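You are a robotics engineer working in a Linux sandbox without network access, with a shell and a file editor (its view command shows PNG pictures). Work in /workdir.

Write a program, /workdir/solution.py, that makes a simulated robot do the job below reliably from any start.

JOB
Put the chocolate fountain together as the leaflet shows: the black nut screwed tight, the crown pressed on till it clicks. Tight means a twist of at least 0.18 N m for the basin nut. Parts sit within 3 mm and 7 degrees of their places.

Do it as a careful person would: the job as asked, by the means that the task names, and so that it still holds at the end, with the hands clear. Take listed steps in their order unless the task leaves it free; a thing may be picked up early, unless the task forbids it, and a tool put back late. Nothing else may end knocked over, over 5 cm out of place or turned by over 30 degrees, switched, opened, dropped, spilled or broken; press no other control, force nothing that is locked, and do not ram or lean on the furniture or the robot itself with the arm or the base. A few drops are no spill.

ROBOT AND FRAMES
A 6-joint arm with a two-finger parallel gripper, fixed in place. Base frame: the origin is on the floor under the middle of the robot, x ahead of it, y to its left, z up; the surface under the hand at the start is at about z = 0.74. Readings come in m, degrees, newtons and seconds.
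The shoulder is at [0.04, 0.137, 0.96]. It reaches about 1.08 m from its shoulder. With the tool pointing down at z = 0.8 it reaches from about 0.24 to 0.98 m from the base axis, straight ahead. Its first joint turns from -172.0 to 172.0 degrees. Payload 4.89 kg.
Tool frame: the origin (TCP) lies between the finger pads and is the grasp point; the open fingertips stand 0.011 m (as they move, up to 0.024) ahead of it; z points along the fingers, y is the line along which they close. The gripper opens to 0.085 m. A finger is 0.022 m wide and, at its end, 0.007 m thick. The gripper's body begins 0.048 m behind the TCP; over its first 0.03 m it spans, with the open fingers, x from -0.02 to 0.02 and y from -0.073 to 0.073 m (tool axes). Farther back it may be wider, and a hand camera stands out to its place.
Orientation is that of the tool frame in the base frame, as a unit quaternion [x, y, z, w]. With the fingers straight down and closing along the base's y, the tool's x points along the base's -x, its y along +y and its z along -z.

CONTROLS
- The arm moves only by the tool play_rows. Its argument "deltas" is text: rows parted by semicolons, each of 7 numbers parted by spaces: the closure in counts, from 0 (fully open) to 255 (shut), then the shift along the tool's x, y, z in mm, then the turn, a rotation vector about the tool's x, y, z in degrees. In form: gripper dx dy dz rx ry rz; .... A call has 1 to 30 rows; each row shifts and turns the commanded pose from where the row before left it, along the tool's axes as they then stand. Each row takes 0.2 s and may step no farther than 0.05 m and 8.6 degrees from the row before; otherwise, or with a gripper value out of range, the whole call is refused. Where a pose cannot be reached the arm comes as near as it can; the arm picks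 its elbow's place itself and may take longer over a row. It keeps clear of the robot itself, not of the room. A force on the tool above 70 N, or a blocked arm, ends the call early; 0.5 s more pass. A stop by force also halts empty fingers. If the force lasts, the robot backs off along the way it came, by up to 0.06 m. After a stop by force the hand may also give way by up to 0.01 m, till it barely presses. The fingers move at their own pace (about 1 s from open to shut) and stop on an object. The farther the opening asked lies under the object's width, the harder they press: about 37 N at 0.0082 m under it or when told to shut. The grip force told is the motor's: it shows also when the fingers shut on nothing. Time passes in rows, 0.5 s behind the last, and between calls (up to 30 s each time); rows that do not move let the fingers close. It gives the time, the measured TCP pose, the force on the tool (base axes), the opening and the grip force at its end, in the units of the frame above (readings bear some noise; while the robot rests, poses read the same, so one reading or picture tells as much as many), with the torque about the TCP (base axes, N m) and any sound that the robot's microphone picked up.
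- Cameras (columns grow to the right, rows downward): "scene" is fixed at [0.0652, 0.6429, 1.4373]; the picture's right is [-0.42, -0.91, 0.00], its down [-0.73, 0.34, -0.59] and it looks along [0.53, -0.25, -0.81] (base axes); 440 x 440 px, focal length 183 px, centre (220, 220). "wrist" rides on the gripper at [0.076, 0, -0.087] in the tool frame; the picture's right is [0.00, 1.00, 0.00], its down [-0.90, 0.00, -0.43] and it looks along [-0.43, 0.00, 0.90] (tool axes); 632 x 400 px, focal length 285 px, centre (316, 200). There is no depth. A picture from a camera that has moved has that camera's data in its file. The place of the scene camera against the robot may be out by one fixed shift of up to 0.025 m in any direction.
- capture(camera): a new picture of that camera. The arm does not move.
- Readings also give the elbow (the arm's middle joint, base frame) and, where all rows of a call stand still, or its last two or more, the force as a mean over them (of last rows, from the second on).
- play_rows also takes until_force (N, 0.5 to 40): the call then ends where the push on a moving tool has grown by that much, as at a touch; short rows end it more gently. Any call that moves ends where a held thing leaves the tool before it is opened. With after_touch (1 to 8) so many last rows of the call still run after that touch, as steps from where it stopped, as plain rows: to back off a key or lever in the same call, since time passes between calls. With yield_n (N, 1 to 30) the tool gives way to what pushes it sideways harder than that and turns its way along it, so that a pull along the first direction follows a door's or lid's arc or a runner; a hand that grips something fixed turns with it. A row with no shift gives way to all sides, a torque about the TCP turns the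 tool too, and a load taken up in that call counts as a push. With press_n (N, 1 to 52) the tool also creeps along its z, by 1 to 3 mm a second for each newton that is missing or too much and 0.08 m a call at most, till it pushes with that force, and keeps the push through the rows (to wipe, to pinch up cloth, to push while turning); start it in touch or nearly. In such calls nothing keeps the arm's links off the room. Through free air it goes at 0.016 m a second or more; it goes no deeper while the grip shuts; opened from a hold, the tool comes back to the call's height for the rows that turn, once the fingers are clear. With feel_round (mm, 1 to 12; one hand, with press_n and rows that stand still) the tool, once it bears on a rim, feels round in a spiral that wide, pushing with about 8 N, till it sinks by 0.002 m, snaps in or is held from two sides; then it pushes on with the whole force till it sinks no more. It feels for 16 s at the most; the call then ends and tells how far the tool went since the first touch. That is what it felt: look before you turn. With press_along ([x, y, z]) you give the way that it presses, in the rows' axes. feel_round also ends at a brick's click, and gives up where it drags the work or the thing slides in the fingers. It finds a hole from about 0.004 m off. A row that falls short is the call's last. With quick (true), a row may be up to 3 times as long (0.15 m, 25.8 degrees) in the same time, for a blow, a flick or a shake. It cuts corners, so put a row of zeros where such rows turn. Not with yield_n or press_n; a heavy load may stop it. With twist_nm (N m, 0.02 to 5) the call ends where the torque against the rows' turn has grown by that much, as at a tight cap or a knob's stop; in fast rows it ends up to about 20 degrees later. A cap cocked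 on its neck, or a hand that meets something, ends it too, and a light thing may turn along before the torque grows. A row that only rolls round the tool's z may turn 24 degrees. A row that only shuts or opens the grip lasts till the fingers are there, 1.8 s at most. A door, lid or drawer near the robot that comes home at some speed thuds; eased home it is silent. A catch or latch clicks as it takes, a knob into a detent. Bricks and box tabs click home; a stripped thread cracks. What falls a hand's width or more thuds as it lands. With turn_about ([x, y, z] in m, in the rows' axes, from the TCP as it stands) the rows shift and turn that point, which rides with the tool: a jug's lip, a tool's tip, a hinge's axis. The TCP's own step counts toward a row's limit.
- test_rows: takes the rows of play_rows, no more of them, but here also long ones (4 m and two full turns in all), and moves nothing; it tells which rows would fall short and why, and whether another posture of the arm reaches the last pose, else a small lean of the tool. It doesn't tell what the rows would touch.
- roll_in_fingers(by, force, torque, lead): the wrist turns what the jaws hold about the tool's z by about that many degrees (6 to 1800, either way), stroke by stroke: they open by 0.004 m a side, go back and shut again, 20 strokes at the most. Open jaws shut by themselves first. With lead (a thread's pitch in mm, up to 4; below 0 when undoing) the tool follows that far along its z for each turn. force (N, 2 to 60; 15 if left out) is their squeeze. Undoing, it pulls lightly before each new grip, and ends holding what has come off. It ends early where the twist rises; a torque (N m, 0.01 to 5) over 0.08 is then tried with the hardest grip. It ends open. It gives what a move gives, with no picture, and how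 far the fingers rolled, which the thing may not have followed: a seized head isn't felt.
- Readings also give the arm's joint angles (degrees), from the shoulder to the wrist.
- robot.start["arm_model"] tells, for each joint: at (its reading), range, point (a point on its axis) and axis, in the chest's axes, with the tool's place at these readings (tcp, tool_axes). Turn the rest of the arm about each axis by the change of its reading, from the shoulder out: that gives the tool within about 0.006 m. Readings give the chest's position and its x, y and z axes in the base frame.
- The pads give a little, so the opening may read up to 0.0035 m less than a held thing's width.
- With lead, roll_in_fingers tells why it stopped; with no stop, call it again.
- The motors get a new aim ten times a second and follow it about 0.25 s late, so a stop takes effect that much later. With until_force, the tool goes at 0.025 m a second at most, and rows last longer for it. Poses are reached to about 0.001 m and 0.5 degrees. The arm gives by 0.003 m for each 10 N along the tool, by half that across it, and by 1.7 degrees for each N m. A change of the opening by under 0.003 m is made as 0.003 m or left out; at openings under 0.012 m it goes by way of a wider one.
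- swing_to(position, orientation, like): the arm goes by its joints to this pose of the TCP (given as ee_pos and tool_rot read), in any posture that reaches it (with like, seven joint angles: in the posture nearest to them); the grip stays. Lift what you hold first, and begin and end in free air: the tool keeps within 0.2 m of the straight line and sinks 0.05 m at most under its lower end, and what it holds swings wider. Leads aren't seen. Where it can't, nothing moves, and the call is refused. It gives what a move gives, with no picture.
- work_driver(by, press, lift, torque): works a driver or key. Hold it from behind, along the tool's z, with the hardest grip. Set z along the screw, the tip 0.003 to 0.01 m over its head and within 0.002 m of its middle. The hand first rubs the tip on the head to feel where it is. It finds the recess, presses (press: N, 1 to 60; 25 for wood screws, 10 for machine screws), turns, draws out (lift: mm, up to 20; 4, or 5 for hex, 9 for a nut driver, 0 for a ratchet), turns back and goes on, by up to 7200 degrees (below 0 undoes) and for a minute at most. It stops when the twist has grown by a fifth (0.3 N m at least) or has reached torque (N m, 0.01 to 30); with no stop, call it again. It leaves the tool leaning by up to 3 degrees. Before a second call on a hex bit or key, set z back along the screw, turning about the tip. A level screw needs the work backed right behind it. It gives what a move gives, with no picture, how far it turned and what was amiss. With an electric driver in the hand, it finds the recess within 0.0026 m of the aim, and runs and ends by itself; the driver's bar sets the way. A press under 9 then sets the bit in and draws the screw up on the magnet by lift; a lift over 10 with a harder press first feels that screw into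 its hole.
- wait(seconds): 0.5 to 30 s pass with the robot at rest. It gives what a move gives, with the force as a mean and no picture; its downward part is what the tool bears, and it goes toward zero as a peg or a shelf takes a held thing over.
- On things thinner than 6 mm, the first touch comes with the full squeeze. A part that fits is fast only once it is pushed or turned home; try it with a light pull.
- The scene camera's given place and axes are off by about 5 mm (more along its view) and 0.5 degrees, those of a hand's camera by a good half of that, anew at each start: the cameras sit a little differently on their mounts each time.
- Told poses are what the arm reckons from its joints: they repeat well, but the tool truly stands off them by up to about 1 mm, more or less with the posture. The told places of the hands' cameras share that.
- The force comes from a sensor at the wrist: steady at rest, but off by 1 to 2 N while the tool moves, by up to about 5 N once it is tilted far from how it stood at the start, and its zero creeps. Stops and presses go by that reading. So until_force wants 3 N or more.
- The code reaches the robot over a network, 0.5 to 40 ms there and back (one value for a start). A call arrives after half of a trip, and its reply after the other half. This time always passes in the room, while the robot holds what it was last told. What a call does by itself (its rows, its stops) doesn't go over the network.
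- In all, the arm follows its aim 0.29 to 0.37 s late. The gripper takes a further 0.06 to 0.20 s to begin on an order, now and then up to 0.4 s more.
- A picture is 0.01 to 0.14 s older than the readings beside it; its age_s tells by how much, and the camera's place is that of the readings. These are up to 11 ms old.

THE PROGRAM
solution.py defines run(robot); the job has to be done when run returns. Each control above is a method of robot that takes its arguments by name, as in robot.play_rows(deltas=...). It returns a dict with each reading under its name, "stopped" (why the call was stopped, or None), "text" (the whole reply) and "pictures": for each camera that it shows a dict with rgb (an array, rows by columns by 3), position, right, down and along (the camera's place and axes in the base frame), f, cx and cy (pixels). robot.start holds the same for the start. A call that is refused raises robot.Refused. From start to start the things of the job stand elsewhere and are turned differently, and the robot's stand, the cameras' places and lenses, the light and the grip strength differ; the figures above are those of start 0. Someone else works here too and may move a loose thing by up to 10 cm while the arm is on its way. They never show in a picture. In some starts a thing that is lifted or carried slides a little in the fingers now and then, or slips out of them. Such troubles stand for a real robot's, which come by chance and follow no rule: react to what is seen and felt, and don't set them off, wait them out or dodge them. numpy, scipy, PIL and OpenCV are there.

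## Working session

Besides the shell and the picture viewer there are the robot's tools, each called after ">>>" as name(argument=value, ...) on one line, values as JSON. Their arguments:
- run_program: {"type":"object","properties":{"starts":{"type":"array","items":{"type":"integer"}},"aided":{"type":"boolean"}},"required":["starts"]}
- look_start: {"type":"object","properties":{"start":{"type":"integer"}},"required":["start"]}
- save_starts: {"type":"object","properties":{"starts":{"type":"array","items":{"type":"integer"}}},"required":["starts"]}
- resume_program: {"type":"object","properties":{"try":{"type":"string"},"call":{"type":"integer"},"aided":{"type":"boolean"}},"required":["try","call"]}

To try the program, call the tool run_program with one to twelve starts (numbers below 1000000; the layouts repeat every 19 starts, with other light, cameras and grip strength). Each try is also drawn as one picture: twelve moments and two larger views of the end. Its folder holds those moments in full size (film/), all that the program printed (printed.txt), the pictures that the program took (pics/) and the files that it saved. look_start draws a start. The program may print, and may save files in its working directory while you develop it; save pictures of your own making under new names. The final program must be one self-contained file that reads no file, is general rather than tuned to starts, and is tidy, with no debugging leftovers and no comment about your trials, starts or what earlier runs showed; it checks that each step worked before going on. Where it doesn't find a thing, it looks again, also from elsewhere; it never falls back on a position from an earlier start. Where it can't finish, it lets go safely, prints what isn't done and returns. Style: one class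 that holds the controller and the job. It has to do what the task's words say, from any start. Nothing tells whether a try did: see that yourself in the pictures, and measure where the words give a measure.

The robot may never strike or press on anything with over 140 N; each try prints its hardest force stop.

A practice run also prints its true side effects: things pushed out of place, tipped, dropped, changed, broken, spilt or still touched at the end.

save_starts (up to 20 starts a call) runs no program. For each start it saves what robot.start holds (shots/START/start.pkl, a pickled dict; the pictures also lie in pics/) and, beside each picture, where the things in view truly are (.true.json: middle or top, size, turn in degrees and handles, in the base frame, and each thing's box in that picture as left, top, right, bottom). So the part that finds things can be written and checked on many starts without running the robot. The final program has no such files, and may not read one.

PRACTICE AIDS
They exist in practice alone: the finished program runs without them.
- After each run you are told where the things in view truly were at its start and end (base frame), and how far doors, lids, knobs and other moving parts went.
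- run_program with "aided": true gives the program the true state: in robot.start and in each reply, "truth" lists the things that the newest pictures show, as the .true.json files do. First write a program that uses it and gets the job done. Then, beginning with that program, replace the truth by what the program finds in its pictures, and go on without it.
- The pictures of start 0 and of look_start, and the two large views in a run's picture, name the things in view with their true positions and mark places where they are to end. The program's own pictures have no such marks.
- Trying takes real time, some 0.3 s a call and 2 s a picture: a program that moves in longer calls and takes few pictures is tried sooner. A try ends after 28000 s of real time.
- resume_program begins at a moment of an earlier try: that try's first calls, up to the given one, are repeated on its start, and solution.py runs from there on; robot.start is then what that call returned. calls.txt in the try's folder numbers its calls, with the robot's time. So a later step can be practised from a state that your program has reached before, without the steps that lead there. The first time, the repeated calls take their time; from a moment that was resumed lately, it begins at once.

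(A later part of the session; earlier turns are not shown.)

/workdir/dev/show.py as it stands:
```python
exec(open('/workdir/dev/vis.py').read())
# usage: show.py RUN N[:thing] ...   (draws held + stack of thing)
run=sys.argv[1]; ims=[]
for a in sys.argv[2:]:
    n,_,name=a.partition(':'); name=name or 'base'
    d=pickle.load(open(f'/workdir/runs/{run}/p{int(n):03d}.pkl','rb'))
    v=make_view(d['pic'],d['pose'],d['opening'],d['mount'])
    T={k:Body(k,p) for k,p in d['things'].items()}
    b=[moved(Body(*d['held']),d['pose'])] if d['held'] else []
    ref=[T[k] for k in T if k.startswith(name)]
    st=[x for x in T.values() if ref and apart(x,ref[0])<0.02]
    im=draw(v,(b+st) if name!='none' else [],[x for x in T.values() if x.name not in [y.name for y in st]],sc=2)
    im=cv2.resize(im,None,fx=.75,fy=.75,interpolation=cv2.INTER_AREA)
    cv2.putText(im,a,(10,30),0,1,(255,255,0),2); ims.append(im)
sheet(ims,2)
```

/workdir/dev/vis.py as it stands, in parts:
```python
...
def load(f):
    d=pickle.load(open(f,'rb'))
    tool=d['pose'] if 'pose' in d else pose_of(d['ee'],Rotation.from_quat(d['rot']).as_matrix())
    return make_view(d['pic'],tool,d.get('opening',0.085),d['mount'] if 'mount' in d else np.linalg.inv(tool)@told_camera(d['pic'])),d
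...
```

>>> run_program(starts=[8,9,10,11,12,13,14,15,16,17,18], aided=true)

```text
start 8: the program ran to its end; ended at 494 s after 219 calls; force stops 0; side effects: none; picture: runs/018_start8/film.png
truly, at the start (base frame, m): fountain base middle [0.405, 0.542, 0.788], turned -12.0 degrees; fountain basin middle [0.171, 0.453, 0.761], turned -63.0 degrees; fountain tower middle [0.265, 0.631, 0.819], turned 117.0 degrees; white auger middle [0.713, 0.678, 0.835], turned -71.0 degrees; large fountain tier middle [0.672, 0.43, 0.761], turned -151.0 degrees; medium fountain tier middle [0.584, 0.661, 0.758], turned -85.0 degrees; small fountain tier middle [0.4, 0.721, 0.756], turned -114.0 degrees; basin nut middle [0.544, 0.493, 0.746], turned 16.0 degrees; fountain crown middle [0.11, 0.724, 0.756], turned 172.0 degrees
truly, at the end (base frame, m): fountain base middle [0.405, 0.542, 0.788], turned -13.0 degrees; fountain basin middle [0.406, 0.544, 0.836], turned -91.0 degrees; fountain tower middle [0.405, 0.544, 0.897], turned 102.0 degrees; white auger middle [0.405, 0.544, 0.908], turned -61.0 degrees; large fountain tier middle [0.405, 0.544, 0.869], turned -128.0 degrees; medium fountain tier middle [0.405, 0.544, 0.907], turned -141.0 degrees; small fountain tier middle [0.405, 0.544, 0.943], turned 96.0 degrees; fountain crown middle [0.405, 0.544, 0.982], turned 143.0 degrees
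truly, parts that move: pink box lid flap turns from 90 (shut) to 0 (open) degrees: 0 at the start, 0 to 0 on the way, 0 at the end; pink box left lid wing turns from 90 (shut) to 0 (open) degrees: 0 at the start, 0 to 0 on the way, 0 at the end; pink box lid turns from 90 (shut) to 0 (open) degrees: 0 at the start, 0 to 0 on the way, 0 at the end; pink box right lid wing turns from 90 (shut) to 0 (open) degrees: 0 at the start, 0 to 0 on the way, 0 at the end; pink box left back ear turns from 90 (shut) to 0 (open) degrees: 0 at the start, 0 to 0 on the way, 0 at the end; pink box back wall turns from 90 (shut) to 0 (open) degrees: -0 at the start, -0 to -0 on the way, -0 at the end
The basin is in place.
The nut is in place.
The tower is in place.
The auger is in place.
The large tier is in place.
The medium tier is in place.
The small tier is in place.
The crown is in place.

start 9: the program ran to its end; ended at 658 s after 313 calls; force stops 0; side effects: none; picture: runs/018_start9/film.png
truly, at the start (base frame, m): fountain base middle [0.468, 0.503, 0.788], turned 10.0 degrees; fountain basin middle [0.221, 0.48, 0.761], turned -57.0 degrees; fountain tower middle [0.251, 0.655, 0.819], turned -52.0 degrees; white auger middle [0.695, 0.721, 0.835], turned -100.0 degrees; large fountain tier middle [0.742, 0.572, 0.761], turned 167.0 degrees; medium fountain tier middle [0.584, 0.689, 0.758], turned -85.0 degrees; small fountain tier middle [0.457, 0.726, 0.756], turned -107.0 degrees; basin nut middle [0.618, 0.511, 0.746], turned 130.0 degrees; fountain crown middle [0.1, 0.67, 0.756], turned -46.0 degrees; pink box lid flap middle [0.01, 0.39, 0.741], turned to 0.0 degrees (shut 90.0, open 0.0)
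truly, at the end (base frame, m): fountain base middle [0.467, 0.503, 0.788], turned 6.0 degrees; fountain basin middle [0.468, 0.507, 0.836], turned -80.0 degrees; fountain tower middle [0.468, 0.507, 0.897], turned -73.0 degrees; white auger middle [0.467, 0.506, 0.908], turned -99.0 degrees; large fountain tier middle [0.468, 0.507, 0.869], turned 142.0 degrees; medium fountain tier middle [0.468, 0.506, 0.907], turned -160.0 degrees; small fountain tier middle [0.468, 0.507, 0.942], turned 80.0 degrees; fountain crown middle [0.468, 0.507, 0.982], turned -83.0 degrees
truly, parts that move: pink box lid flap turns from 90 (shut) to 0 (open) degrees: 0 at the start, 0 to 0 on the way, 0 at the end; pink box left lid wing turns from 90 (shut) to 0 (open) degrees: 0 at the start, 0 to 0 on the way, 0 at the end; pink box lid turns from 90 (shut) to 0 (open) degrees: 0 at the start, 0 to 0 on the way, 0 at the end; pink box right lid wing turns from 90 (shut) to 0 (open) degrees: 0 at the start, 0 to 0 on the way, 0 at the end; pink box left back ear turns from 90 (shut) to 0 (open) degrees: 0 at the start, 0 to 0 on the way, 0 at the end; pink box back wall turns from 90 (shut) to 0 (open) degrees: -0 at the start, -0 to -0 on the way, -0 at the end
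Trouble: the basin slipped out of the fingers.
The basin is in place.
The nut is in place.
The tower is in place.
The auger is in place.
Trouble: the large tier slipped out of the fingers.
The large tier is in place.
The medium tier is in place.
Trouble: the small tier slipped out of the fingers.
Trouble: the small tier slipped out of the fingers.
Trouble: the small tier slipped out of the fingers.
Trouble: the small tier slipped out of the fingers.
The small tier is in place.
The crown is in place.

start 10: the program ran to its end; ended at 48 s after 25 calls; force stops 0; side effects: none; picture: runs/018_start10/film.png
truly, at the start (base frame, m): fountain base middle [0.376, 0.485, 0.788], turned 11.0 degrees; fountain basin middle [0.152, 0.427, 0.761], turned 132.0 degrees; fountain tower middle [0.107, 0.695, 0.819], turned -55.0 degrees; large fountain tier middle [0.636, 0.484, 0.761], turned 14.0 degrees; medium fountain tier middle [0.474, 0.672, 0.758], turned -114.0 degrees; small fountain tier middle [0.334, 0.634, 0.756], turned -75.0 degrees; basin nut middle [0.506, 0.541, 0.746], turned -110.0 degrees; fountain crown middle [0.23, 0.619, 0.756], turned 122.0 degrees; pink box left lid wing middle [-0.189, 0.487, 0.741], turned to 0.0 degrees (shut 90.0, open 0.0); pink box lid flap middle [-0.09, 0.39, 0.741], turned to 0.0 degrees (shut 90.0, open 0.0); pink box lid middle [-0.192, 0.39, 0.741], turned to 0.0 degrees (shut 90.0, open 0.0)
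truly, at the end (base frame, m): fountain base middle [0.376, 0.485, 0.788], turned 11.0 degrees; fountain basin middle [0.152, 0.427, 0.761], turned 132.0 degrees; fountain tower middle [0.107, 0.695, 0.819], turned -55.0 degrees; white auger middle [0.628, 0.727, 0.835], turned -92.0 degrees; large fountain tier middle [0.636, 0.484, 0.761], turned 14.0 degrees; medium fountain tier middle [0.474, 0.672, 0.758], turned -114.0 degrees; small fountain tier middle [0.334, 0.634, 0.756], turned -75.0 degrees; basin nut middle [0.506, 0.541, 0.746], turned -110.0 degrees; fountain crown middle [0.23, 0.619, 0.756], turned 122.0 degrees
truly, parts that move: pink box left lid wing turns from 90 (shut) to 0 (open) degrees: 0 at the start, 0 to 0 on the way, 0 at the end; pink box lid flap turns from 90 (shut) to 0 (open) degrees: 0 at the start, 0 to 0 on the way, 0 at the end; pink box lid turns from 90 (shut) to 0 (open) degrees: 0 at the start, 0 to 0 on the way, 0 at the end; pink box right lid wing turns from 90 (shut) to 0 (open) degrees: 0 at the start, 0 to 0 on the way, 0 at the end; pink box left back ear turns from 90 (shut) to 0 (open) degrees: 0 at the start, 0 to 0 on the way, 0 at the end; pink box back wall turns from 90 (shut) to 0 (open) degrees: -0 at the start, -0 to -0 on the way, -0 at the end; pink box right back ear turns from 90 (shut) to 0 (open) degrees: 0 at the start, 0 to 0 on the way, 0 at the end; pink box left side turns from 90 (shut) to 0 (open) degrees: 0 at the start, 0 to 0 on the way, 0 at the end
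Giving up: no free way for the arm. Not done: basin, nut, tower, auger, large tier, medium tier, small tier, crown.

start 11: the program ran to its end; ended at 485 s after 224 calls; force stops 0; side effects: none; picture: runs/018_start11/film.png
truly, at the start (base frame, m): fountain base middle [0.442, 0.509, 0.788], turned -158.0 degrees; fountain basin middle [0.2, 0.492, 0.761], turned -103.0 degrees; fountain tower middle [0.204, 0.645, 0.819], turned 38.0 degrees; white auger middle [0.675, 0.712, 0.835], turned -73.0 degrees; large fountain tier middle [0.692, 0.58, 0.761], turned -171.0 degrees; medium fountain tier middle [0.518, 0.698, 0.758], turned 146.0 degrees; small fountain tier middle [0.373, 0.7, 0.756], turned -86.0 degrees; basin nut middle [0.472, 0.33, 0.746], turned -180.0 degrees; fountain crown middle [0.123, 0.762, 0.756], turned 25.0 degrees; pink box lid flap middle [-0.04, 0.39, 0.741], turned to 0.0 degrees (shut 90.0, open 0.0)
truly, at the end (base frame, m): fountain base middle [0.442, 0.509, 0.788], turned -164.0 degrees; fountain basin middle [0.444, 0.506, 0.836], turned -128.0 degrees; fountain tower middle [0.445, 0.506, 0.897], turned 8.0 degrees; white auger middle [0.444, 0.505, 0.908], turned -73.0 degrees; large fountain tier middle [0.445, 0.506, 0.869], turned 151.0 degrees; medium fountain tier middle [0.445, 0.506, 0.908], turned 50.0 degrees; small fountain tier middle [0.445, 0.506, 0.942], turned -48.0 degrees; fountain crown middle [0.445, 0.506, 0.982], turned -18.0 degrees
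truly, parts that move: pink box lid flap turns from 90 (shut) to 0 (open) degrees: 0 at the start, 0 to 0 on the way, 0 at the end; pink box left lid wing turns from 90 (shut) to 0 (open) degrees: 0 at the start, 0 to 0 on the way, 0 at the end; pink box lid turns from 90 (shut) to 0 (open) degrees: 0 at the start, 0 to 0 on the way, 0 at the end; pink box right lid wing turns from 90 (shut) to 0 (open) degrees: 0 at the start, 0 to 0 on the way, 0 at the end; pink box left back ear turns from 90 (shut) to 0 (open) degrees: 0 at the start, 0 to 0 on the way, 0 at the end
The basin is in place.
The nut is in place.
The tower is in place.
The auger is in place.
The large tier is in place.
The medium tier is in place.
The small tier is in place.
The crown is in place.

start 12: the program ran to its end; ended at 479 s after 220 calls; force stops 0; side effects: none; picture: runs/018_start12/film.png
truly, at the start (base frame, m): fountain base middle [0.431, 0.565, 0.788], turned 85.0 degrees; fountain basin middle [0.221, 0.535, 0.761], turned 177.0 degrees; fountain tower middle [0.258, 0.81, 0.819], turned 34.0 degrees; white auger middle [0.734, 0.731, 0.835], turned -90.0 degrees; large fountain tier middle [0.809, 0.578, 0.761], turned 1.0 degrees; medium fountain tier middle [0.627, 0.69, 0.758], turned -96.0 degrees; small fountain tier middle [0.487, 0.706, 0.756], turned 77.0 degrees; basin nut middle [0.534, 0.428, 0.746], turned 154.0 degrees; fountain crown middle [0.352, 0.722, 0.756], turned -160.0 degrees; pink box lid flap middle [0.06, 0.44, 0.741], turned to 0.0 degrees (shut 90.0, open 0.0); pink box left lid wing middle [-0.039, 0.537, 0.741], turned to 0.0 degrees (shut 90.0, open 0.0); pink box lid middle [-0.042, 0.44, 0.741], turned to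 0.0 degrees (shut 90.0, open 0.0); pink box right lid wing middle [-0.039, 0.343, 0.741], turned to 0.0 degrees (shut 90.0, open 0.0)
truly, at the end (base frame, m): fountain base middle [0.431, 0.564, 0.788], turned 80.0 degrees; fountain basin middle [0.429, 0.565, 0.836], turned 160.0 degrees; fountain tower middle [0.429, 0.565, 0.897], turned 12.0 degrees; white auger middle [0.428, 0.564, 0.908], turned -83.0 degrees; large fountain tier middle [0.429, 0.566, 0.869], turned 16.0 degrees; medium fountain tier middle [0.429, 0.566, 0.908], turned -148.0 degrees; small fountain tier middle [0.429, 0.566, 0.943], turned -73.0 degrees; fountain crown middle [0.429, 0.565, 0.982], turned 132.0 degrees
truly, parts that move: pink box lid flap turns from 90 (shut) to 0 (open) degrees: 0 at the start, 0 to 0 on the way, 0 at the end; pink box left lid wing turns from 90 (shut) to 0 (open) degrees: 0 at the start, 0 to 0 on the way, 0 at the end; pink box lid turns from 90 (shut) to 0 (open) degrees: 0 at the start, 0 to 0 on the way, 0 at the end; pink box right lid wing turns from 90 (shut) to 0 (open) degrees: 0 at the start, 0 to 0 on the way, 0 at the end; pink box back wall turns from 90 (shut) to 0 (open) degrees: -0 at the start, -0 to -0 on the way, -0 at the end; pink box left back ear turns from 90 (shut) to 0 (open) degrees: 0 at the start, 0 to 0 on the way, 0 at the end; pink box right back ear turns from 90 (shut) to 0 (open) degrees: 0 at the start, 0 to 0 on the way, 0 at the end
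The basin is in place.
The nut is in place.
The tower is in place.
The auger is in place.
The large tier is in place.
The medium tier is in place.
The small tier is in place.
The crown is in place.

start 13: the program ran to its end; ended at 515 s after 222 calls; force stops 0; side effects: none; picture: runs/018_start13/film.png
truly, at the start (base frame, m): fountain base middle [0.313, 0.567, 0.788], turned -6.0 degrees; fountain basin middle [0.138, 0.367, 0.761], turned 83.0 degrees; fountain tower middle [0.028, 0.619, 0.819], turned 117.0 degrees; white auger middle [0.57, 0.674, 0.835], turned -108.0 degrees; large fountain tier middle [0.519, 0.469, 0.761], turned -158.0 degrees; medium fountain tier middle [0.413, 0.716, 0.758], turned 1.0 degrees; small fountain tier middle [0.255, 0.721, 0.756], turned -78.0 degrees; basin nut middle [0.284, 0.423, 0.746], turned 121.0 degrees; fountain crown middle [0.001, 0.788, 0.756], turned 101.0 degrees
truly, at the end (base frame, m): fountain base middle [0.312, 0.566, 0.788], turned -11.0 degrees; fountain basin middle [0.312, 0.57, 0.836], turned 87.0 degrees; fountain tower middle [0.312, 0.57, 0.897], turned 86.0 degrees; white auger middle [0.312, 0.57, 0.908], turned -100.0 degrees; large fountain tier middle [0.312, 0.57, 0.869], turned -144.0 degrees; medium fountain tier middle [0.312, 0.57, 0.907], turned 56.0 degrees; small fountain tier middle [0.312, 0.57, 0.943], turned -82.0 degrees; fountain crown middle [0.312, 0.57, 0.982], turned 69.0 degrees
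truly, parts that move: pink box lid flap turns from 90 (shut) to 0 (open) degrees: 0 at the start, 0 to 0 on the way, 0 at the end; pink box left lid wing turns from 90 (shut) to 0 (open) degrees: 0 at the start, 0 to 0 on the way, 0 at the end; pink box lid turns from 90 (shut) to 0 (open) degrees: 0 at the start, 0 to 0 on the way, 0 at the end; pink box right lid wing turns from 90 (shut) to 0 (open) degrees: 0 at the start, 0 to 0 on the way, 0 at the end; pink box back wall turns from 90 (shut) to 0 (open) degrees: -0 at the start, -0 to -0 on the way, -0 at the end; pink box left back ear turns from 90 (shut) to 0 (open) degrees: 0 at the start, 0 to 0 on the way, 0 at the end
The basin is in place.
The nut is in place.
The tower is in place.
The auger is in place.
The large tier is in place.
The medium tier is in place.
The small tier is in place.
The crown is in place.

start 14: the program ran to its end; ended at 504 s after 221 calls; force stops 0; side effects: none; picture: runs/018_start14/film.png
truly, at the start (base frame, m): fountain base middle [0.465, 0.568, 0.788], turned 2.0 degrees; fountain basin middle [0.241, 0.482, 0.761], turned -150.0 degrees; fountain tower middle [0.189, 0.801, 0.819], turned 128.0 degrees; white auger middle [0.793, 0.642, 0.835], turned -87.0 degrees; large fountain tier middle [0.676, 0.51, 0.761], turned -105.0 degrees; medium fountain tier middle [0.594, 0.667, 0.758], turned -82.0 degrees; small fountain tier middle [0.306, 0.665, 0.756], turned -113.0 degrees; basin nut middle [0.565, 0.43, 0.746], turned -88.0 degrees; fountain crown middle [0.178, 0.681, 0.756], turned 34.0 degrees
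truly, at the end (base frame, m): fountain base middle [0.464, 0.567, 0.788], turned -3.0 degrees; fountain basin middle [0.464, 0.57, 0.836], turned -170.0 degrees; fountain tower middle [0.464, 0.571, 0.897], turned 98.0 degrees; white auger middle [0.464, 0.571, 0.908], turned -73.0 degrees; large fountain tier middle [0.464, 0.571, 0.869], turned -97.0 degrees; medium fountain tier middle [0.464, 0.571, 0.907], turned -172.0 degrees; small fountain tier middle [0.464, 0.571, 0.943], turned -128.0 degrees; fountain crown middle [0.464, 0.571, 0.982], turned 11.0 degrees
truly, parts that move: pink box lid flap turns from 90 (shut) to 0 (open) degrees: 0 at the start, 0 to 0 on the way, 0 at the end; pink box left lid wing turns from 90 (shut) to 0 (open) degrees: 0 at the start, 0 to 0 on the way, 0 at the end; pink box lid turns from 90 (shut) to 0 (open) degrees: 0 at the start, 0 to 0 on the way, 0 at the end; pink box right lid wing turns from 90 (shut) to 0 (open) degrees: 0 at the start, 0 to 0 on the way, 0 at the end; pink box left back ear turns from 90 (shut) to 0 (open) degrees: 0 at the start, 0 to 0 on the way, 0 at the end; pink box back wall turns from 90 (shut) to 0 (open) degrees: -0 at the start, -0 to -0 on the way, -0 at the end; pink box right back ear turns from 90 (shut) to 0 (open) degrees: 0 at the start, 0 to 0 on the way, 0 at the end
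The basin is in place.
The nut is in place.
The tower is in place.
The auger is in place.
The large tier is in place.
The medium tier is in place.
The small tier is in place.
The crown is in place.

start 15: the program ran to its end; ended at 497 s after 219 calls; force stops 0; side effects: none; picture: runs/018_start15/film.png
truly, at the start (base frame, m): fountain base middle [0.334, 0.582, 0.788], turned -4.0 degrees; fountain basin middle [0.107, 0.524, 0.761], turned -88.0 degrees; fountain tower middle [0.083, 0.886, 0.819], turned 129.0 degrees; white auger middle [0.639, 0.805, 0.835], turned -73.0 degrees; large fountain tier middle [0.608, 0.53, 0.761], turned -96.0 degrees; medium fountain tier middle [0.501, 0.758, 0.758], turned -83.0 degrees; small fountain tier middle [0.326, 0.759, 0.756], turned -117.0 degrees; basin nut middle [0.451, 0.533, 0.746], turned 51.0 degrees; fountain crown middle [0.196, 0.754, 0.756], turned 90.0 degrees; pink box lid flap middle [-0.09, 0.44, 0.741], turned to 0.0 degrees (shut 90.0, open 0.0)
truly, at the end (base frame, m): fountain base middle [0.333, 0.582, 0.788], turned -10.0 degrees; fountain basin middle [0.334, 0.586, 0.836], turned -119.0 degrees; fountain tower middle [0.335, 0.586, 0.897], turned 98.0 degrees; white auger middle [0.333, 0.586, 0.908], turned -66.0 degrees; large fountain tier middle [0.335, 0.586, 0.869], turned -81.0 degrees; medium fountain tier middle [0.335, 0.586, 0.907], turned -139.0 degrees; small fountain tier middle [0.335, 0.586, 0.943], turned -125.0 degrees; fountain crown middle [0.335, 0.586, 0.982], turned 52.0 degrees
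truly, parts that move: pink box lid flap turns from 90 (shut) to 0 (open) degrees: 0 at the start, 0 to 0 on the way, 0 at the end; pink box lid turns from 90 (shut) to 0 (open) degrees: 0 at the start, 0 to 0 on the way, 0 at the end; pink box left lid wing turns from 90 (shut) to 0 (open) degrees: 0 at the start, 0 to 0 on the way, 0 at the end; pink box right lid wing turns from 90 (shut) to 0 (open) degrees: 0 at the start, 0 to 0 on the way, 0 at the end; pink box back wall turns from 90 (shut) to 0 (open) degrees: -0 at the start, -0 to -0 on the way, -0 at the end; pink box left back ear turns from 90 (shut) to 0 (open) degrees: 0 at the start, 0 to 0 on the way, 0 at the end
The basin is in place.
The nut is in place.
The tower is in place.
The auger is in place.
The large tier is in place.
The medium tier is in place.
The small tier is in place.
The crown is in place.

start 16: the program ran to its end; ended at 833 s after 496 calls; force stops 0; side effects: none; picture: runs/018_start16/film.png
truly, at the start (base frame, m): fountain base middle [0.395, 0.657, 0.788], turned -1.0 degrees; fountain basin middle [0.125, 0.629, 0.761], turned -115.0 degrees; fountain tower middle [0.236, 0.814, 0.819], turned 37.0 degrees; white auger middle [0.667, 0.784, 0.835], turned -99.0 degrees; large fountain tier middle [0.571, 0.451, 0.761], turned 15.0 degrees; medium fountain tier middle [0.561, 0.667, 0.758], turned -167.0 degrees; small fountain tier middle [0.517, 0.797, 0.756], turned -76.0 degrees; basin nut middle [0.687, 0.689, 0.746], turned 89.0 degrees; fountain crown middle [0.066, 0.833, 0.756], turned 37.0 degrees
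truly, at the end (base frame, m): fountain base middle [0.394, 0.656, 0.788], turned -6.0 degrees; fountain basin middle [0.395, 0.661, 0.836], turned -148.0 degrees; fountain tower middle [0.394, 0.66, 0.897], turned 22.0 degrees; white auger middle [0.395, 0.66, 0.908], turned -84.0 degrees; large fountain tier middle [0.395, 0.66, 0.869], turned 37.0 degrees; medium fountain tier middle [0.394, 0.66, 0.908], turned 148.0 degrees; small fountain tier middle [0.394, 0.66, 0.943], turned -151.0 degrees; fountain crown middle [0.173, 0.957, 0.756], turned -93.0 degrees; pink box lid flap middle [-0.04, 0.49, 0.741], turned to 0.0 degrees (shut 90.0, open 0.0)
truly, parts that move: pink box lid flap turns from 90 (shut) to 0 (open) degrees: 0 at the start, 0 to 0 on the way, 0 at the end; pink box lid turns from 90 (shut) to 0 (open) degrees: 0 at the start, 0 to 0 on the way, 0 at the end; pink box right lid wing turns from 90 (shut) to 0 (open) degrees: 0 at the start, 0 to 0 on the way, 0 at the end; pink box left lid wing turns from 90 (shut) to 0 (open) degrees: 0 at the start, 0 to 0 on the way, 0 at the end; pink box back wall turns from 90 (shut) to 0 (open) degrees: -0 at the start, -0 to -0 on the way, -0 at the end; pink box right back ear turns from 90 (shut) to 0 (open) degrees: 0 at the start, 0 to 0 on the way, 0 at the end; pink box left back ear turns from 90 (shut) to 0 (open) degrees: 0 at the start, 0 to 0 on the way, 0 at the end
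The basin is in place.
The nut is in place.
The tower is in place.
The auger is in place.
The large tier is in place.
The medium tier is in place.
The small tier is in place.
Trouble: the crown slipped out of the fingers.
Trouble: the crown slipped out of the fingers.
Trouble: the crown could not be taken.
Trouble: the crown could not be taken.
Trouble: the crown could not be taken.
Trouble: the crown could not be taken.
Giving up: the crown would not go on. Not done: crown.

start 17: the program ran to its end; ended at 40 s after 21 calls; force stops 0; side effects: none; picture: runs/018_start17/film.png
truly, at the start (base frame, m): fountain base middle [0.384, 0.444, 0.788], turned 23.0 degrees; fountain basin middle [0.156, 0.539, 0.761], turned 176.0 degrees; fountain tower middle [0.264, 0.708, 0.819], turned -89.0 degrees; white auger middle [0.668, 0.71, 0.835], turned -117.0 degrees; large fountain tier middle [0.633, 0.577, 0.761], turned 91.0 degrees; medium fountain tier middle [0.493, 0.663, 0.758], turned -90.0 degrees; small fountain tier middle [0.351, 0.612, 0.756], turned -16.0 degrees; basin nut middle [0.571, 0.467, 0.746], turned 156.0 degrees; fountain crown middle [0.053, 0.776, 0.756], turned 160.0 degrees; pink box lid flap middle [-0.09, 0.39, 0.741], turned to 0.0 degrees (shut 90.0, open 0.0)
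truly, at the end (base frame, m): fountain base middle [0.384, 0.444, 0.788], turned 23.0 degrees; fountain basin middle [0.156, 0.539, 0.761], turned 176.0 degrees; fountain tower middle [0.264, 0.708, 0.819], turned -89.0 degrees; white auger middle [0.668, 0.71, 0.835], turned -117.0 degrees; large fountain tier middle [0.633, 0.577, 0.761], turned 91.0 degrees; medium fountain tier middle [0.493, 0.663, 0.758], turned -90.0 degrees; small fountain tier middle [0.351, 0.612, 0.756], turned -16.0 degrees; basin nut middle [0.571, 0.467, 0.746], turned 156.0 degrees; fountain crown middle [0.053, 0.776, 0.756], turned 160.0 degrees
truly, parts that move: pink box lid flap turns from 90 (shut) to 0 (open) degrees: 0 at the start, 0 to 0 on the way, 0 at the end; pink box left lid wing turns from 90 (shut) to 0 (open) degrees: 0 at the start, 0 to 0 on the way, 0 at the end; pink box lid turns from 90 (shut) to 0 (open) degrees: 0 at the start, 0 to 0 on the way, 0 at the end
Giving up: no free way for the arm. Not done: basin, nut, tower, auger, large tier, medium tier, small tier, crown.

start 18: the program ran to its end; ended at 41 s after 21 calls; force stops 0; side effects: none; picture: runs/018_start18/film.png
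truly, at the start (base frame, m): fountain base middle [0.307, 0.449, 0.788], turned 14.0 degrees; fountain basin middle [0.065, 0.559, 0.761], turned -101.0 degrees; fountain tower middle [0.041, 0.72, 0.819], turned 0.0 degrees; white auger middle [0.62, 0.673, 0.835], turned -118.0 degrees; large fountain tier middle [0.593, 0.451, 0.761], turned 119.0 degrees; medium fountain tier middle [0.488, 0.636, 0.758], turned -115.0 degrees; small fountain tier middle [0.266, 0.668, 0.756], turned -84.0 degrees; basin nut middle [0.442, 0.477, 0.746], turned -123.0 degrees; fountain crown middle [0.143, 0.731, 0.756], turned -96.0 degrees
truly, at the end (base frame, m): fountain base middle [0.307, 0.449, 0.788], turned 14.0 degrees; fountain basin middle [0.065, 0.559, 0.761], turned -101.0 degrees; fountain tower middle [0.041, 0.72, 0.819], turned 0.0 degrees; white auger middle [0.62, 0.673, 0.835], turned -118.0 degrees; large fountain tier middle [0.593, 0.451, 0.761], turned 119.0 degrees; medium fountain tier middle [0.488, 0.636, 0.758], turned -115.0 degrees; small fountain tier middle [0.266, 0.668, 0.756], turned -84.0 degrees; basin nut middle [0.442, 0.477, 0.746], turned -123.0 degrees; fountain crown middle [0.143, 0.731, 0.756], turned -96.0 degrees
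truly, parts that move: pink box lid flap turns from 90 (shut) to 0 (open) degrees: 0 at the start, 0 to 0 on the way, 0 at the end; pink box left lid wing turns from 90 (shut) to 0 (open) degrees: 0 at the start, 0 to 0 on the way, 0 at the end; pink box lid turns from 90 (shut) to 0 (open) degrees: 0 at the start, 0 to 0 on the way, 0 at the end
Giving up: no free way for the arm. Not done: basin, nut, tower, auger, large tier, medium tier, small tier, crown.
```

```bash
cd /workdir && python3 dev/odd.py 018 | awk '/^018/{n=0} {n++; if(n<42) print}' | cut -c1-150
```

```text
018_start10 END c25 t48 [] 1
 [] EXC survey RuntimeError('no free way for the arm')
018_start11 END c224 t485 [' 8
 [crown] locate crown True [0.148 0.694 0.74 ]
 [crown] w p64 crown moved 0.86/318 err[-1.7 2.4 -0.1]
018_start12 END c220 t479 [' 8

018_start13 END c222 t515 [' 8

018_start14 END c221 t504 [' 8

018_start15 END c219 t497 [' 8

018_start16 END c496 t833 [' 7
 [nut] ! c64 row 7: touch F [0.4, -1.3, 0.1] Tz 0.08 gap 0.0333
 [crown] ! c209 row 5: the held thing left the tool; the commanded pose is F [-0.4, 0.4, 0.3] Tz -0.01 gap 0.024
 [crown] EXC pick RuntimeError('the crown slipped out of the fingers')
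 [crown] find_lost crown c209 t458
 [crown] search crown c211 t462
 [crown] locate crown True [0.063 0.832 0.74 ]
 [crown] locate crown True [0.092 0.897 0.74 ]
 [crown] w p71 crown moved 0.69/208 err[-0.2 -0.3 0.5]
 [crown] ! c234 row 5: the held thing left the tool; the commanded pose is F [-0.1, 0.1, 0.4] Tz -0.01 gap 0.0
 [crown] EXC put_on RuntimeError('the crown slipped out of the fingers')
 [crown] find_lost crown c234 t496
 [crown] search crown c236 t499
 [crown] locate crown True [0.168 0.948 0.74 ]
 [crown] locate crown False
 [crown] w p76 crown gone 0.19/314 err[ -1.5 -11.2 0.5]
 [crown] search crown c241 t506
 [crown] locate crown True [0.169 0.949 0.74 ]
 [crown] locate crown False
 [crown] w p78 crown gone 0.20/317 err[ -1.3 -10. 0.5]
 [crown] locate crown False
 [crown] w p79 crown gone 0.18/315 err[ -1.3 -10. 0.5]
 [crown] search crown c248 t516
 [crown] locate crown True [0.169 0.948 0.74 ]
 [crown] locate crown False
 [crown] w p81 crown there 0.20/316 err[ -1.3 -10.5 0.5]
 [crown] locate crown False
 [crown] w p82 crown gone 0.19/356 err[ -1.3 -10.5 0.5]
 [crown] locate crown False
 [crown] w p83 crown gone 0.17/315 err[ -1.3 -10.5 0.5]
 [crown] search crown c259 t530
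 [crown] locate crown True [0.168 0.949 0.74 ]
 [crown] locate crown False
 [crown] w p85 crown there 0.19/317 err[ -1.6 -10.3 0.5]
 [crown] locate crown False
 [crown] w p86 crown gone 0.19/353 err[ -1.6 -10.3 0.5]
 [crown] locate crown False
 [crown] w p87 crown gone 0.20/316 err[ -1.6 -10.3 0.5]
 [crown] search crown c270 t545
 [crown] locate crown True [0.169 0.95 0.74 ]
 [crown] locate crown False
018_start17 END c21 t40 [] 1
 [] EXC survey RuntimeError('no free way for the arm')
018_start18 END c21 t41 [] 1
 [] EXC survey RuntimeError('no free way for the arm')
018_start8 END c219 t494 [' 8
 [crown] w p67 base there 0.77/851 err[-0.7 -1.3 0.1] | g0.82 d9.3 a0.1 rel[38.8 39.9 -2.5] err[-0.3 -0.4 -0.4] tilt 0/0
018_start9 END c313 t658 [' 8
 [basin] ! c33 row 6: the held thing left the tool; the commanded pose is F [-0.1, -0.4, 0.0] Tz 0.01 gap 0.0
 [basin] EXC pick RuntimeError('the basin slipped out of the fingers')
 [basin] find_lost basin c33 t80
 [basin] search basin c35 t83
 [basin] locate basin True [0.22 0.474 0.74 ]
 [tower] w p36 base there 0.80/253 err[1. 0.4 0.5] | g0.55 d15.7 a0.0 rel[ 0.4 -0.5 19.1] err[ 0.8 -0.6 -0.4] tilt 0/0
 [large] ! c153 row 5: the held thing left the tool; the commanded pose is F [-1.2, -0.8, -0.3] Tz 0.05 gap 0.0077
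 [large] EXC put_on RuntimeError('the large tier slipped out of the fingers')
 [large] find_lost large tier c153 t368
 [large] search large tier c155 t372
 [large] locate large tier True [0.721 0.558 0.74 ]
 [large] w p54 base there 0.44/103 err[ 1.2 -0.4 0.7] | g0.44 d3.1 a1.4 rel[ 0.9 -1.6 162.1] err[ 0.1 -0.7 0.1] tilt 1/2
 [mediu] locate stand False
 [small] ! c214 row 6: the held thing left the tool; the commanded pose is F [0.1, -0.4, 0.2] Tz 0.04 gap 0.0047
 [small] EXC pick RuntimeError('the small tier slipped out of the fingers')
 [small] find_lost small tier c214 t477
 [small] search small tier c216 t480
 [small] locate small tier True [0.453 0.715 0.74 ]
 [small] ! c230 row 5: the held thing left the tool; the commanded pose is F [-0.6, 0.1, 0.2] Tz 0.02 gap 0.0
 [small] EXC put_on RuntimeError('the small tier slipped out of the fingers')
 [small] find_lost small tier c230 t507
 [small] search small tier c232 t510
 [small] locate small tier True [0.473 0.699 0.74 ]
 [small] ! c246 row 5: the held thing left the tool; the commanded pose is F [-0.1, -0.6, -0.9] Tz -0.06 gap 0.0
 [small] EXC put_on RuntimeError('the small tier slipped out of the fingers')
 [small] find_lost small tier c246 t536
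 [small] search small tier c248 t540
 [small] locate small tier True [0.503 0.701 0.74 ]
 [small] ! c261 row 6: the held thing left the tool; the commanded pose is F [-0.2, -0.4, -0.8] Tz -0.04 gap 0.0223
 [small] EXC pick RuntimeError('the small tier slipped out of the fingers')
 [small] find_lost small tier c261 t560
 [small] search small tier c263 t564
 [small] locate small tier True [0.506 0.706 0.74 ]
```

```bash
cd /workdir && export OMP_NUM_THREADS=1 && python3 dev/show.py 018_start16 75:crown 76:crown && python3 -c "
import pickle
d=pickle.load(open('/workdir/runs/018_start16/p076.pkl','rb')); print(d['T']['crown'])"
```

```text
{'name': 'fountain crown', 'centre': [0.17, 0.959, 0.756], 'size': [0.056, 0.056, 0.032], 'yaw': -92.0, 'tilt': 180, 'foot_top_z': [0.74, 0.772]}
```

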